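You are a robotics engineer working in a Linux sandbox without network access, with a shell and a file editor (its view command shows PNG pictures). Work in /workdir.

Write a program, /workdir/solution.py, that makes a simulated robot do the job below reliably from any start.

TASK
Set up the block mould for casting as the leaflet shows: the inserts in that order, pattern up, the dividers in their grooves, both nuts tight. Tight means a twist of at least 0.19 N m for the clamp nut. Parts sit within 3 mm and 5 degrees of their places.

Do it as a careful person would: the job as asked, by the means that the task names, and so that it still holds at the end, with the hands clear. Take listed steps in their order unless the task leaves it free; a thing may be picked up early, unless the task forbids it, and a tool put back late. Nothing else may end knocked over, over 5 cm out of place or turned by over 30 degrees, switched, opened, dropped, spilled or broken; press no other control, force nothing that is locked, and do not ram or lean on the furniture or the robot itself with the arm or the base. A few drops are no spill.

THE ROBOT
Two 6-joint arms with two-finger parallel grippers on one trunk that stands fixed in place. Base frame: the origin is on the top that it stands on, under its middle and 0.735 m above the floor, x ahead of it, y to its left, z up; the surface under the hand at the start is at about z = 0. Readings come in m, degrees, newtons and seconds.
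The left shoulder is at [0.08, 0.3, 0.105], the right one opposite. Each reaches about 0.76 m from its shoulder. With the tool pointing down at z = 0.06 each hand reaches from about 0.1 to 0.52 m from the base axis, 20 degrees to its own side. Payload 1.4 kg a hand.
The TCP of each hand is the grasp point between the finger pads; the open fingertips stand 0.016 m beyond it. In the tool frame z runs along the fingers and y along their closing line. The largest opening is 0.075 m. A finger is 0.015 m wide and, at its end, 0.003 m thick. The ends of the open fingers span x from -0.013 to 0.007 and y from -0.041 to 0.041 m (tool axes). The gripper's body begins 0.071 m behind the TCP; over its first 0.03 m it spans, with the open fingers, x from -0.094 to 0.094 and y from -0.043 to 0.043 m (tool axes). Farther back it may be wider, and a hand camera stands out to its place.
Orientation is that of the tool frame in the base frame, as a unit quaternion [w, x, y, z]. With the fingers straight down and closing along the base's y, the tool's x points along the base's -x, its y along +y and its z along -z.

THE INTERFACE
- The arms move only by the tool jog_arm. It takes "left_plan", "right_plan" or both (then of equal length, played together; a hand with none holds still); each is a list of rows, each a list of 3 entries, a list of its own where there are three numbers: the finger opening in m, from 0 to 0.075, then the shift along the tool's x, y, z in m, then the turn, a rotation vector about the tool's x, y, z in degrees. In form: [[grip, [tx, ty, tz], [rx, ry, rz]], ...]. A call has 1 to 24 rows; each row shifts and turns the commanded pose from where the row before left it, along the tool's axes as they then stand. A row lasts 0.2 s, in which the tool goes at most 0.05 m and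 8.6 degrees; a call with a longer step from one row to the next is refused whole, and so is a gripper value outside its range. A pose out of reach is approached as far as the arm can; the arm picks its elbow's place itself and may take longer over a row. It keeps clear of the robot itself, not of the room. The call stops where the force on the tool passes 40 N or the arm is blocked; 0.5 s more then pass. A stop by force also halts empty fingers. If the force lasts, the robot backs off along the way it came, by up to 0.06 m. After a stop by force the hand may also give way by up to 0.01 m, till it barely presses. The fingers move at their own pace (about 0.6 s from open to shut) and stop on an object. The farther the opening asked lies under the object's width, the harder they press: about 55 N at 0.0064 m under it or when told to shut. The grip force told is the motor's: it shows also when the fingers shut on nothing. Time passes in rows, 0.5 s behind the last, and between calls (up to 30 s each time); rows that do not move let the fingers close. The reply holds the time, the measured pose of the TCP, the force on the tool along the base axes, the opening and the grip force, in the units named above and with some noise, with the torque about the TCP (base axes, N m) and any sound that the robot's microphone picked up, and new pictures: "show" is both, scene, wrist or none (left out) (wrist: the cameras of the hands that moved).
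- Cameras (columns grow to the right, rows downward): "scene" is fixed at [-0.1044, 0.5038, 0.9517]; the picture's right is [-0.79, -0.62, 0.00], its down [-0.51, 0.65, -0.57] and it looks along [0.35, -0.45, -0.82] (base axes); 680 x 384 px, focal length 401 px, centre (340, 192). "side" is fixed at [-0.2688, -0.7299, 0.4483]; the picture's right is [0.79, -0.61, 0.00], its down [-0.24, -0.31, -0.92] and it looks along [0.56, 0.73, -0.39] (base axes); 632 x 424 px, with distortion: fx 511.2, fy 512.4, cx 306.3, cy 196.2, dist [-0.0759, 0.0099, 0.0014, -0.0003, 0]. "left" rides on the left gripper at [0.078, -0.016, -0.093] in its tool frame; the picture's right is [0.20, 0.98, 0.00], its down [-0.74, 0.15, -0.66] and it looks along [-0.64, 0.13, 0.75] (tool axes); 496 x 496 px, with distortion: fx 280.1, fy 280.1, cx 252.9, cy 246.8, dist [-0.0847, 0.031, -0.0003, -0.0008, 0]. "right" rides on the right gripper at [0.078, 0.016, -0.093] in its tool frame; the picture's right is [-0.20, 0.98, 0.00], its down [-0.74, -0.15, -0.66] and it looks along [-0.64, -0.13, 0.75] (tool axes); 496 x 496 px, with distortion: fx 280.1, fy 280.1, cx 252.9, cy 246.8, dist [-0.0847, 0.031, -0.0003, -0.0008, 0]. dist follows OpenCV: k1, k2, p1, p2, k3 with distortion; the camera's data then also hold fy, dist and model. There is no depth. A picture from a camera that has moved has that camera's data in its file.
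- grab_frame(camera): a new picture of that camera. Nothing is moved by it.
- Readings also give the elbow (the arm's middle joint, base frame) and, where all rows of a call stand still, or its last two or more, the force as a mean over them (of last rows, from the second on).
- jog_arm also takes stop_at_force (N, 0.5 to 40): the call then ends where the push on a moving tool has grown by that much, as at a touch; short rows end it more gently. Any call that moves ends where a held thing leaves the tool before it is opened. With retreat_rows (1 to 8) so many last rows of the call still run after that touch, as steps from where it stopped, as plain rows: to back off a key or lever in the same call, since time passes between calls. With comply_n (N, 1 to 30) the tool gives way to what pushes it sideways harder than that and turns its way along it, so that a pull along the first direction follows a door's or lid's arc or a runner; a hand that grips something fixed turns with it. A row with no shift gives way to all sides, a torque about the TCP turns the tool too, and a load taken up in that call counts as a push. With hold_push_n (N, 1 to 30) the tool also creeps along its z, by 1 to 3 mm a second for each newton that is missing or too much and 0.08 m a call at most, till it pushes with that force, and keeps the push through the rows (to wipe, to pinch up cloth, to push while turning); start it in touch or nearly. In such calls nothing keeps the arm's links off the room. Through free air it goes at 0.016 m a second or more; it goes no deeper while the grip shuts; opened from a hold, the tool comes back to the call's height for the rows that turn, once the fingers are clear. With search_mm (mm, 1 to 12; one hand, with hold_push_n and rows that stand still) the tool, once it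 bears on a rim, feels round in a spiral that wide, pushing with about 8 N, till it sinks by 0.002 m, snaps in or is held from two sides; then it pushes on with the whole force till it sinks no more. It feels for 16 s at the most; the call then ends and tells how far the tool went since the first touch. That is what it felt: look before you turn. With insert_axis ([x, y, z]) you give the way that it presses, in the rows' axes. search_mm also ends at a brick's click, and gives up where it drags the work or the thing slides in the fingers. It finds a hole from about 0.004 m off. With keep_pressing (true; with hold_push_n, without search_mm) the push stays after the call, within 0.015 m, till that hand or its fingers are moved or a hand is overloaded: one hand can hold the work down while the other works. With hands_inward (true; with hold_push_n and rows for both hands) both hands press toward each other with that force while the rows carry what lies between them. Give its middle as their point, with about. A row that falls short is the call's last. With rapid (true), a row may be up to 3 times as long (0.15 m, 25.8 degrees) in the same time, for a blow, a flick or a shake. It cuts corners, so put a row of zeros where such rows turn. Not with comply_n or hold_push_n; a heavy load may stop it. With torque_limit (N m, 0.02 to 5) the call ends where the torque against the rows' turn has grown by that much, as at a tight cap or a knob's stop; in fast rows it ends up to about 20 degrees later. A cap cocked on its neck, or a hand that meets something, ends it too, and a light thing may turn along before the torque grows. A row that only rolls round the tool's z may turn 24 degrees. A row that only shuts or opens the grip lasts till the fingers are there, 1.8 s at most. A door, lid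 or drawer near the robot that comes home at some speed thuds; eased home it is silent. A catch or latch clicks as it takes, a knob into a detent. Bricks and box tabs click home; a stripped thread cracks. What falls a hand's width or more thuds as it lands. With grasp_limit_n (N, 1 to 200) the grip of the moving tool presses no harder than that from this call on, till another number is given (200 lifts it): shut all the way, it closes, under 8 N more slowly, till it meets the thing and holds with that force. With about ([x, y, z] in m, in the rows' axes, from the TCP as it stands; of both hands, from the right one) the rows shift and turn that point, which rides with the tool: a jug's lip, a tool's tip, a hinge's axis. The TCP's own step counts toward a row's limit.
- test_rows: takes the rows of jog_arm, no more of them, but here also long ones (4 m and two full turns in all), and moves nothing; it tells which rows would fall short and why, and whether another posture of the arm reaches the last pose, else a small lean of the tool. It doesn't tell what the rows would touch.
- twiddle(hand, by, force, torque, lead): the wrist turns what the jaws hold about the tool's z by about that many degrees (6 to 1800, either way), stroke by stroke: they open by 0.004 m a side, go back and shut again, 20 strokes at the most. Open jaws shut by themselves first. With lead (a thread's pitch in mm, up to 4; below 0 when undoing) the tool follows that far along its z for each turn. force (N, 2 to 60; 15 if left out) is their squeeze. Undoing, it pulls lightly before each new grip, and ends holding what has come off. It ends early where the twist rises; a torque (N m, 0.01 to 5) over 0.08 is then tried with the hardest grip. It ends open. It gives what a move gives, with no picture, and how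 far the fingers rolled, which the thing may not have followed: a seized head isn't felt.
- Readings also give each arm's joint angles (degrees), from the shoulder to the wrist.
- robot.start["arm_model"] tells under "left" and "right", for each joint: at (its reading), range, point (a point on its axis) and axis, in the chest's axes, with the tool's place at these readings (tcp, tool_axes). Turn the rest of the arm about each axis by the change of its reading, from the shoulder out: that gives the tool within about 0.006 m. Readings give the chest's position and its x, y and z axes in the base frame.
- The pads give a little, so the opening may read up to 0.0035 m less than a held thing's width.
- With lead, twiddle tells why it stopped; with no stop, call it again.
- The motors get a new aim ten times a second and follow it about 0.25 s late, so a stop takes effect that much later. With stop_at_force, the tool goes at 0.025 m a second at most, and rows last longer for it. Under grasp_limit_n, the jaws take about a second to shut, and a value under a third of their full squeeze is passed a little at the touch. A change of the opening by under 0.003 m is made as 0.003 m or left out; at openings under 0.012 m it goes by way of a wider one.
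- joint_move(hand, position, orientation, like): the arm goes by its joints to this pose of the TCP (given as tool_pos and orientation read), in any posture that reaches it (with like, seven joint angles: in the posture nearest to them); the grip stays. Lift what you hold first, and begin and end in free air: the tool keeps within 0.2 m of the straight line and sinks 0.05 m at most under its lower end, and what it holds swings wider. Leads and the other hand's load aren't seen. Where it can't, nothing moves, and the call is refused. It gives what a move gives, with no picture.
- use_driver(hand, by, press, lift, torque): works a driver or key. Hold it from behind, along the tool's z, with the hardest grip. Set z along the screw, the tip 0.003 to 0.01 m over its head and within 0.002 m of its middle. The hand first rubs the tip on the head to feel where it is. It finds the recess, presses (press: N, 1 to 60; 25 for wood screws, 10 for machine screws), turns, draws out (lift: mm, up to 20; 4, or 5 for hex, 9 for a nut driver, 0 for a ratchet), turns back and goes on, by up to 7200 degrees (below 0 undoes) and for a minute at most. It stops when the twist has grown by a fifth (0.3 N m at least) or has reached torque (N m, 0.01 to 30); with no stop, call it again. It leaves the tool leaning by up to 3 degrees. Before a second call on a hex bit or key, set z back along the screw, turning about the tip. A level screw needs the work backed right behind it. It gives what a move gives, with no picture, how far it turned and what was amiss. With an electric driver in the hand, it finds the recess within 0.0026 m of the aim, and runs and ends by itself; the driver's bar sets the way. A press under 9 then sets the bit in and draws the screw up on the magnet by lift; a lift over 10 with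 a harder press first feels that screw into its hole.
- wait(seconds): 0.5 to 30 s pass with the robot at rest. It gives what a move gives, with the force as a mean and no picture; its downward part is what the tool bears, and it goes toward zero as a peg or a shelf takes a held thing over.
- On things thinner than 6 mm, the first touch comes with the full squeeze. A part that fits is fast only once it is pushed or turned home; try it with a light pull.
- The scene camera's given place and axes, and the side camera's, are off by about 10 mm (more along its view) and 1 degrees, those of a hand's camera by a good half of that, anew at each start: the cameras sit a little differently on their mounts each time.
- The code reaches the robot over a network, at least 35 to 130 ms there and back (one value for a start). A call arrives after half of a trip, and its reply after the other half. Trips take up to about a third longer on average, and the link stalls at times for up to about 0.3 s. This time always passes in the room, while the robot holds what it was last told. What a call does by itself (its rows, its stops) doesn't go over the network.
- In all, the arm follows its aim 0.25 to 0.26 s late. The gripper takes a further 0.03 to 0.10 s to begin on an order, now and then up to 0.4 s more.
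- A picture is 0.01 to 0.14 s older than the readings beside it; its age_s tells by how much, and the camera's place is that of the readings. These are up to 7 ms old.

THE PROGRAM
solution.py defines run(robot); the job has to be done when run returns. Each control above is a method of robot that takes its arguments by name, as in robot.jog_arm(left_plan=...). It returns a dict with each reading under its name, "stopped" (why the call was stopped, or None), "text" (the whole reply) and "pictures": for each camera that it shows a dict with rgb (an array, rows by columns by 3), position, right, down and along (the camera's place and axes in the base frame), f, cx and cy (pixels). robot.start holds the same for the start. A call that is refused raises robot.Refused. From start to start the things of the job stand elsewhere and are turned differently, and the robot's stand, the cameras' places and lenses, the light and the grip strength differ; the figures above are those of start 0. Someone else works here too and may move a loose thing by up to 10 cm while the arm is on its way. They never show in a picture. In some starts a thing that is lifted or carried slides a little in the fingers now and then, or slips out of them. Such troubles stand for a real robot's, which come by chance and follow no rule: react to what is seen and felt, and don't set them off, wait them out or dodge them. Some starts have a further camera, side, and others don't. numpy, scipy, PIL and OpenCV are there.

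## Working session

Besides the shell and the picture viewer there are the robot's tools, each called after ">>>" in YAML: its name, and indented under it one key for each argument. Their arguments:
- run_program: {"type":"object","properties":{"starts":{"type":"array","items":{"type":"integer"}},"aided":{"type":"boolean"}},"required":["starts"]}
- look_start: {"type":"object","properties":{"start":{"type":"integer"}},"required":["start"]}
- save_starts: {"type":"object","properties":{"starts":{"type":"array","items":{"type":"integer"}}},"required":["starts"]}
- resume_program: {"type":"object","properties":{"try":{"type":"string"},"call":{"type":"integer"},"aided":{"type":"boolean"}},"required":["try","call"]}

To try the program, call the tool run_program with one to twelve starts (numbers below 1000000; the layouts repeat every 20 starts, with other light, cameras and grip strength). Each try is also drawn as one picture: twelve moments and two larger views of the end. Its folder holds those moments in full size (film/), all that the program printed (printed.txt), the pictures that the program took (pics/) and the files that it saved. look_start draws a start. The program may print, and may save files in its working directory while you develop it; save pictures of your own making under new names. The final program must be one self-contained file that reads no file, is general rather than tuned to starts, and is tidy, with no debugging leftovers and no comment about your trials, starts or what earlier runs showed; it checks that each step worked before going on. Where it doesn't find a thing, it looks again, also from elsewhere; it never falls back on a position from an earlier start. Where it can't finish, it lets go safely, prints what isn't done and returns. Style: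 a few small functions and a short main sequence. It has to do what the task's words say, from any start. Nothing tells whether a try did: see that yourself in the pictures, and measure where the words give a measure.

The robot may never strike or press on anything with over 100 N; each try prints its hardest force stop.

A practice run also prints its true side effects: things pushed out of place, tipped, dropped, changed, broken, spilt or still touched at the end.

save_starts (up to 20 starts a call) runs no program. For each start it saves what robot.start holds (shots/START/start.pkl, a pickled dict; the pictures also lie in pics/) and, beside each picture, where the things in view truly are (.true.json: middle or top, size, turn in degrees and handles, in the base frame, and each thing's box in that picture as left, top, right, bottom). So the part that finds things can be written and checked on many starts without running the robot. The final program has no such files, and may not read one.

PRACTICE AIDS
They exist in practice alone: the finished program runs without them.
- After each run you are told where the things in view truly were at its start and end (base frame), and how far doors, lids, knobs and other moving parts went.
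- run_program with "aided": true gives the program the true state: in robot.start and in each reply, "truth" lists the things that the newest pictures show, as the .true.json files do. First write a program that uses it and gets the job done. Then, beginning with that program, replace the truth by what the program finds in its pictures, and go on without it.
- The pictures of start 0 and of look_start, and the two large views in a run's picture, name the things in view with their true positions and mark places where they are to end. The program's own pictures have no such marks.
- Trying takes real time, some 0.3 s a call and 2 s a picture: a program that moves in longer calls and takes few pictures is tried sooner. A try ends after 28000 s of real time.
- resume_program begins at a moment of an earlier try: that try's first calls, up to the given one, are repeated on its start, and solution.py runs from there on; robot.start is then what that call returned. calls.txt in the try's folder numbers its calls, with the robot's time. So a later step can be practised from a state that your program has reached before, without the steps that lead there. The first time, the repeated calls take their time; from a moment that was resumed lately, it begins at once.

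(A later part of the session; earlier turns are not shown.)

View /workdir/inserts37c.png

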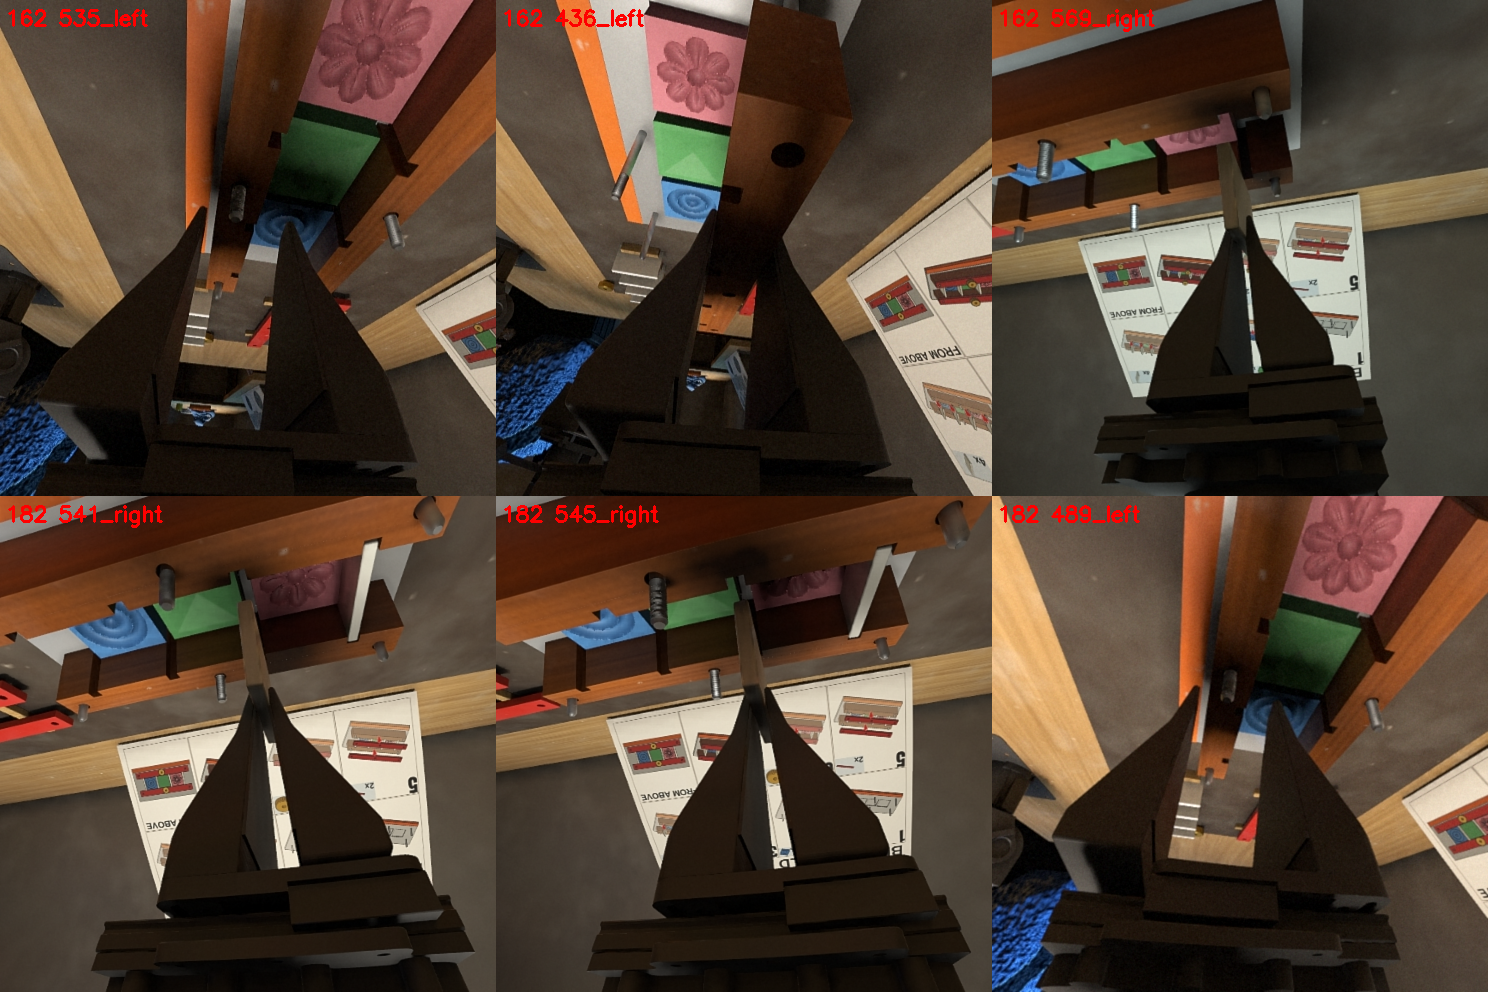

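```bash
cd /workdir && cat > montage37d.py <<'E'
import glob, cv2, numpy as np
fs=sorted(glob.glob('runs/037_start161/pics/*.png'), key=lambda f:int(f.split('/')[-1].split('_')[0]))
fs=[f for f in fs if 545<int(f.split('/')[-1].split('_')[0])<700][-24:]
ims=[]
for f in fs:
    im=cv2.resize(cv2.imread(f),(320,320)); cv2.putText(im,f.split('/')[-1][:-4],(5,25),0,0.7,(0,255,255),2); ims.append(im)
while len(ims)<24: ims.append(ims[0]*0)
cv2.imwrite('bar161.png', np.vstack([np.hstack(ims[i:i+6]) for i in range(0,24,6)]))
E
python3 montage37d.py; python3 -m pyflakes solution.py 2>&1 | head; grep -n -i "open(\|truth\|pickle\|start [0-9]\|trial\|imwrite" solution.py | head; cmp solution.py runs/037_start187/solution.py && echo "solution.py is the tested file"
```

```text
python3.13: No module named pyflakes
625:    """Moves one arm, and learns from its camera how far the readings lie from the truth."""
solution.py is the tested file
```

View /workdir/bar161.png

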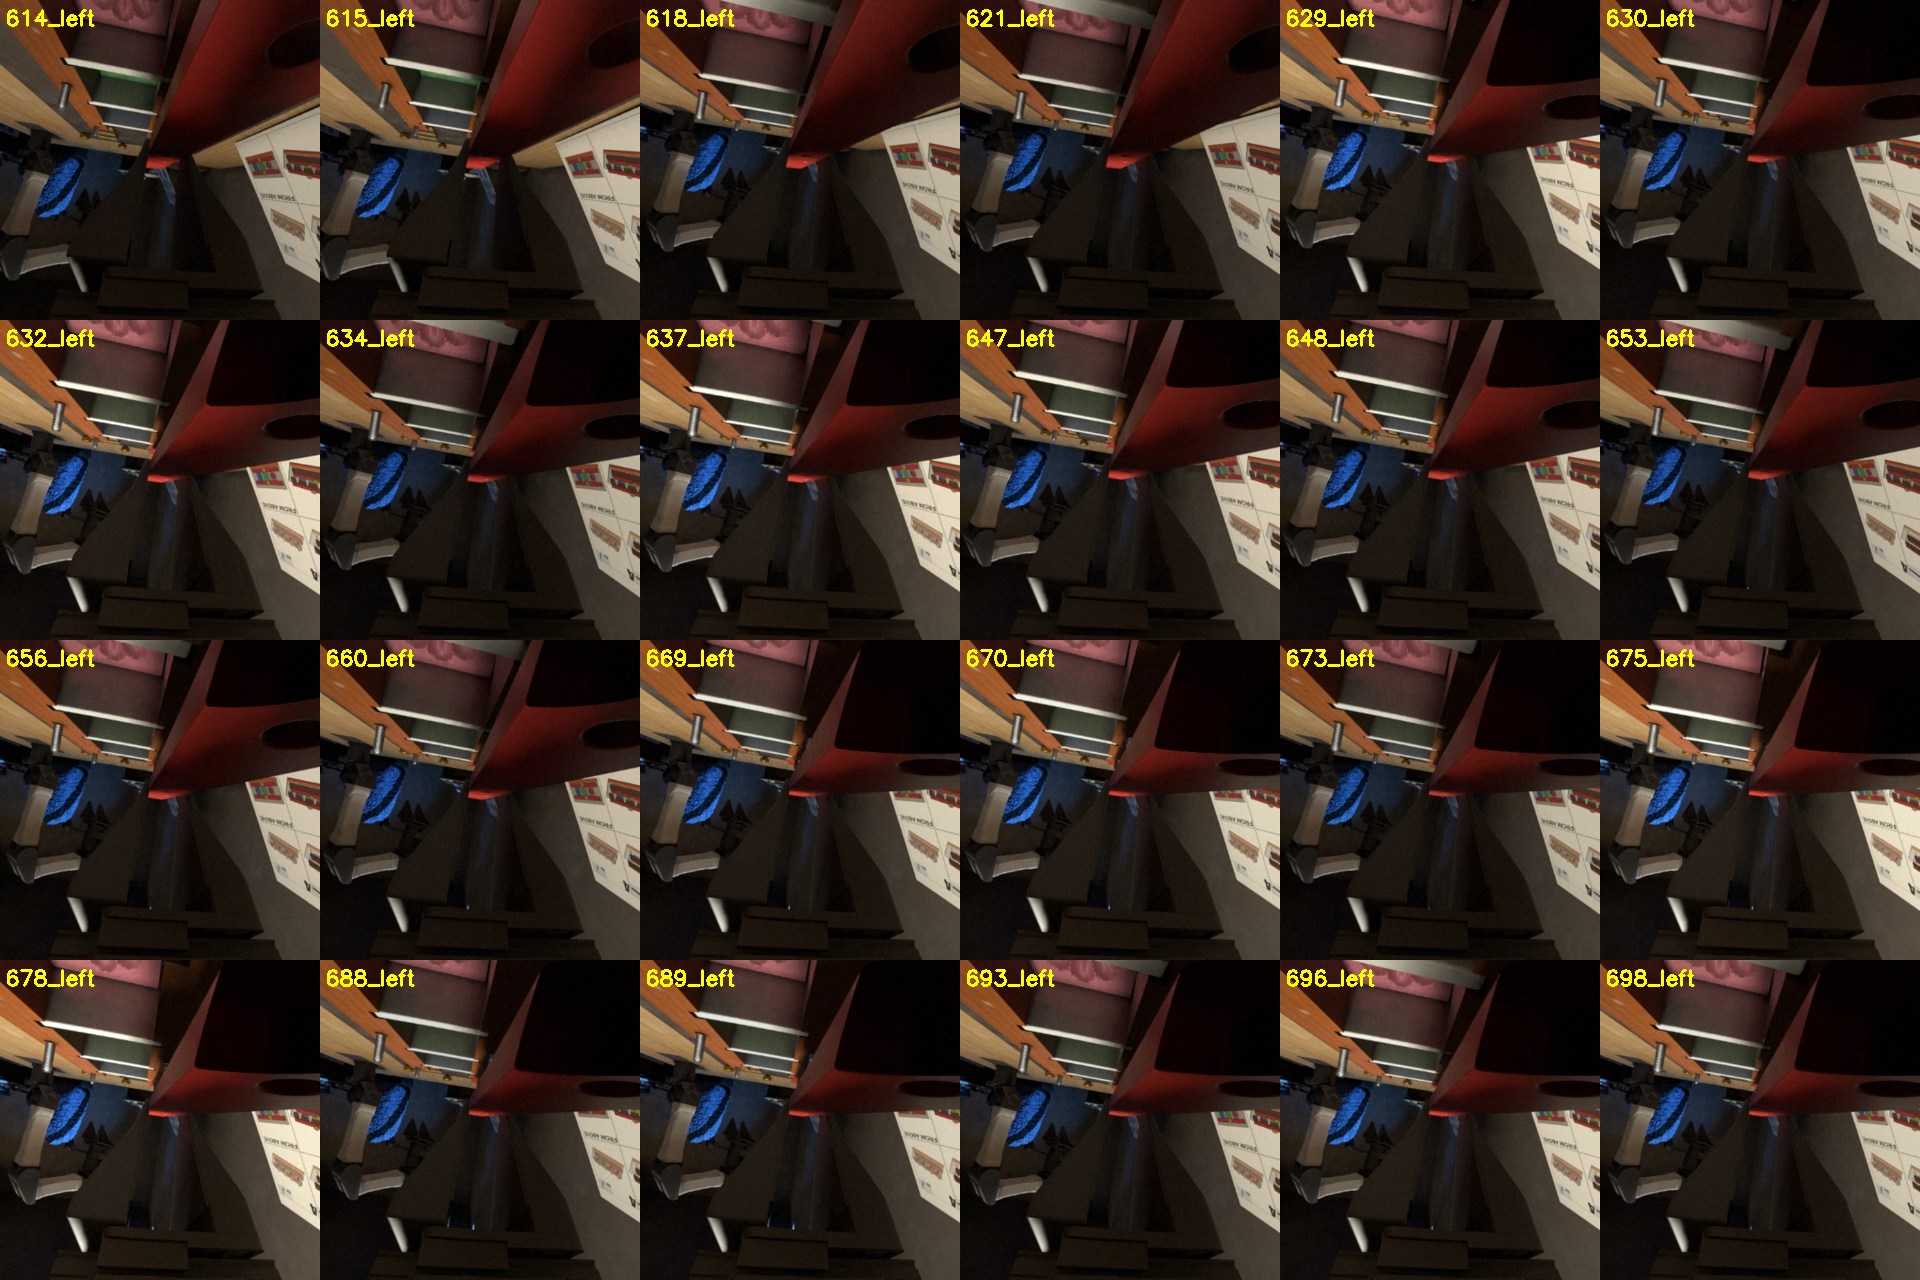

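```bash
cd /workdir && sed -e "s/545<int(f.split('\/')\[-1\].split('_')\[0\])<700\]\[-24:\]/697<int(f.split('\/')[-1].split('_')[0])<800][:12]/" -e "s/<24/<12/; s/range(0,24,6)/range(0,12,6)/; s/bar161.png/bar161b.png/" montage37d.py > montage37e.py && python3 montage37e.py
```

```text
(no output)
```

View /workdir/bar161b.png

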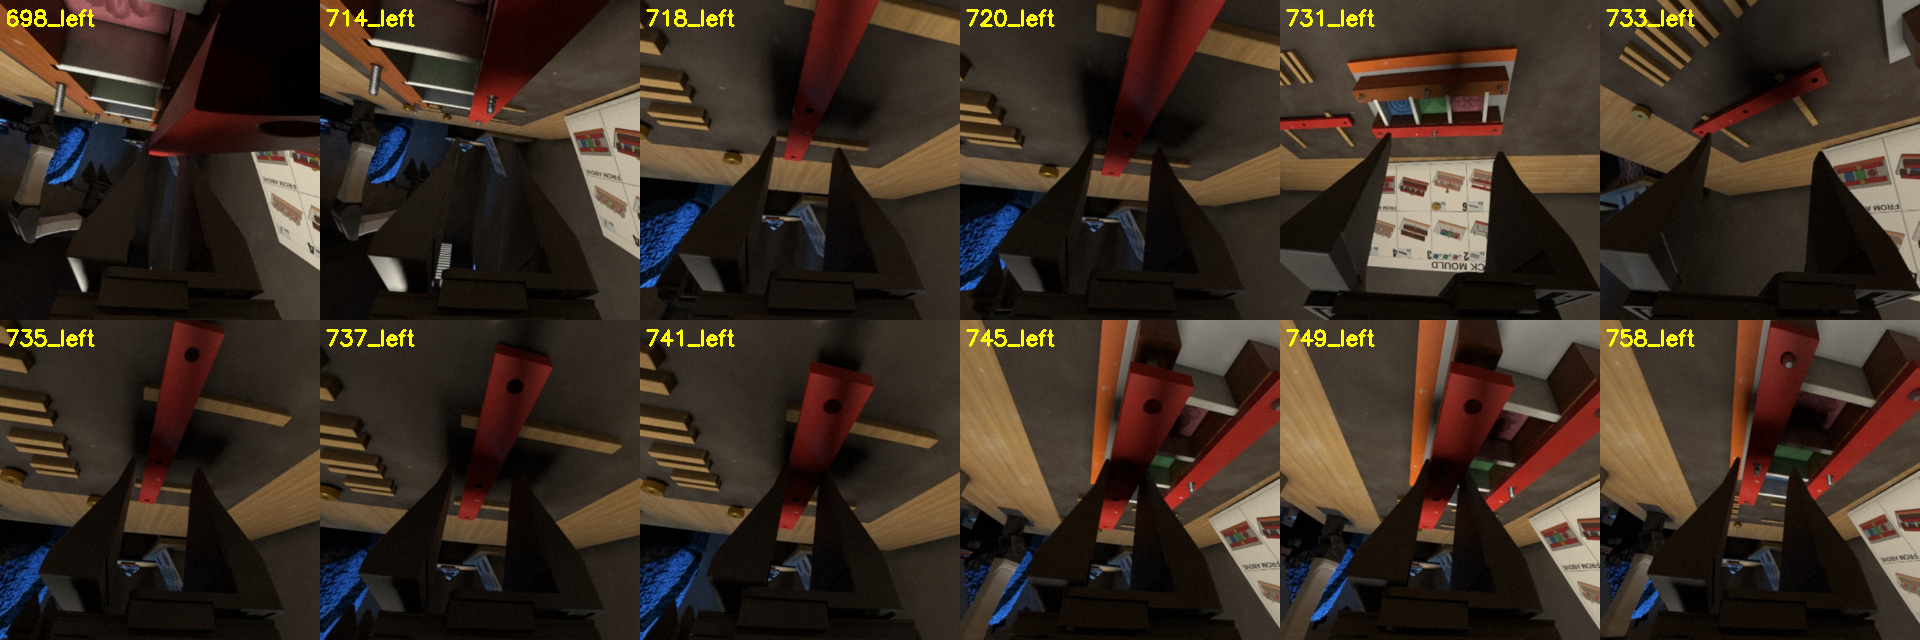

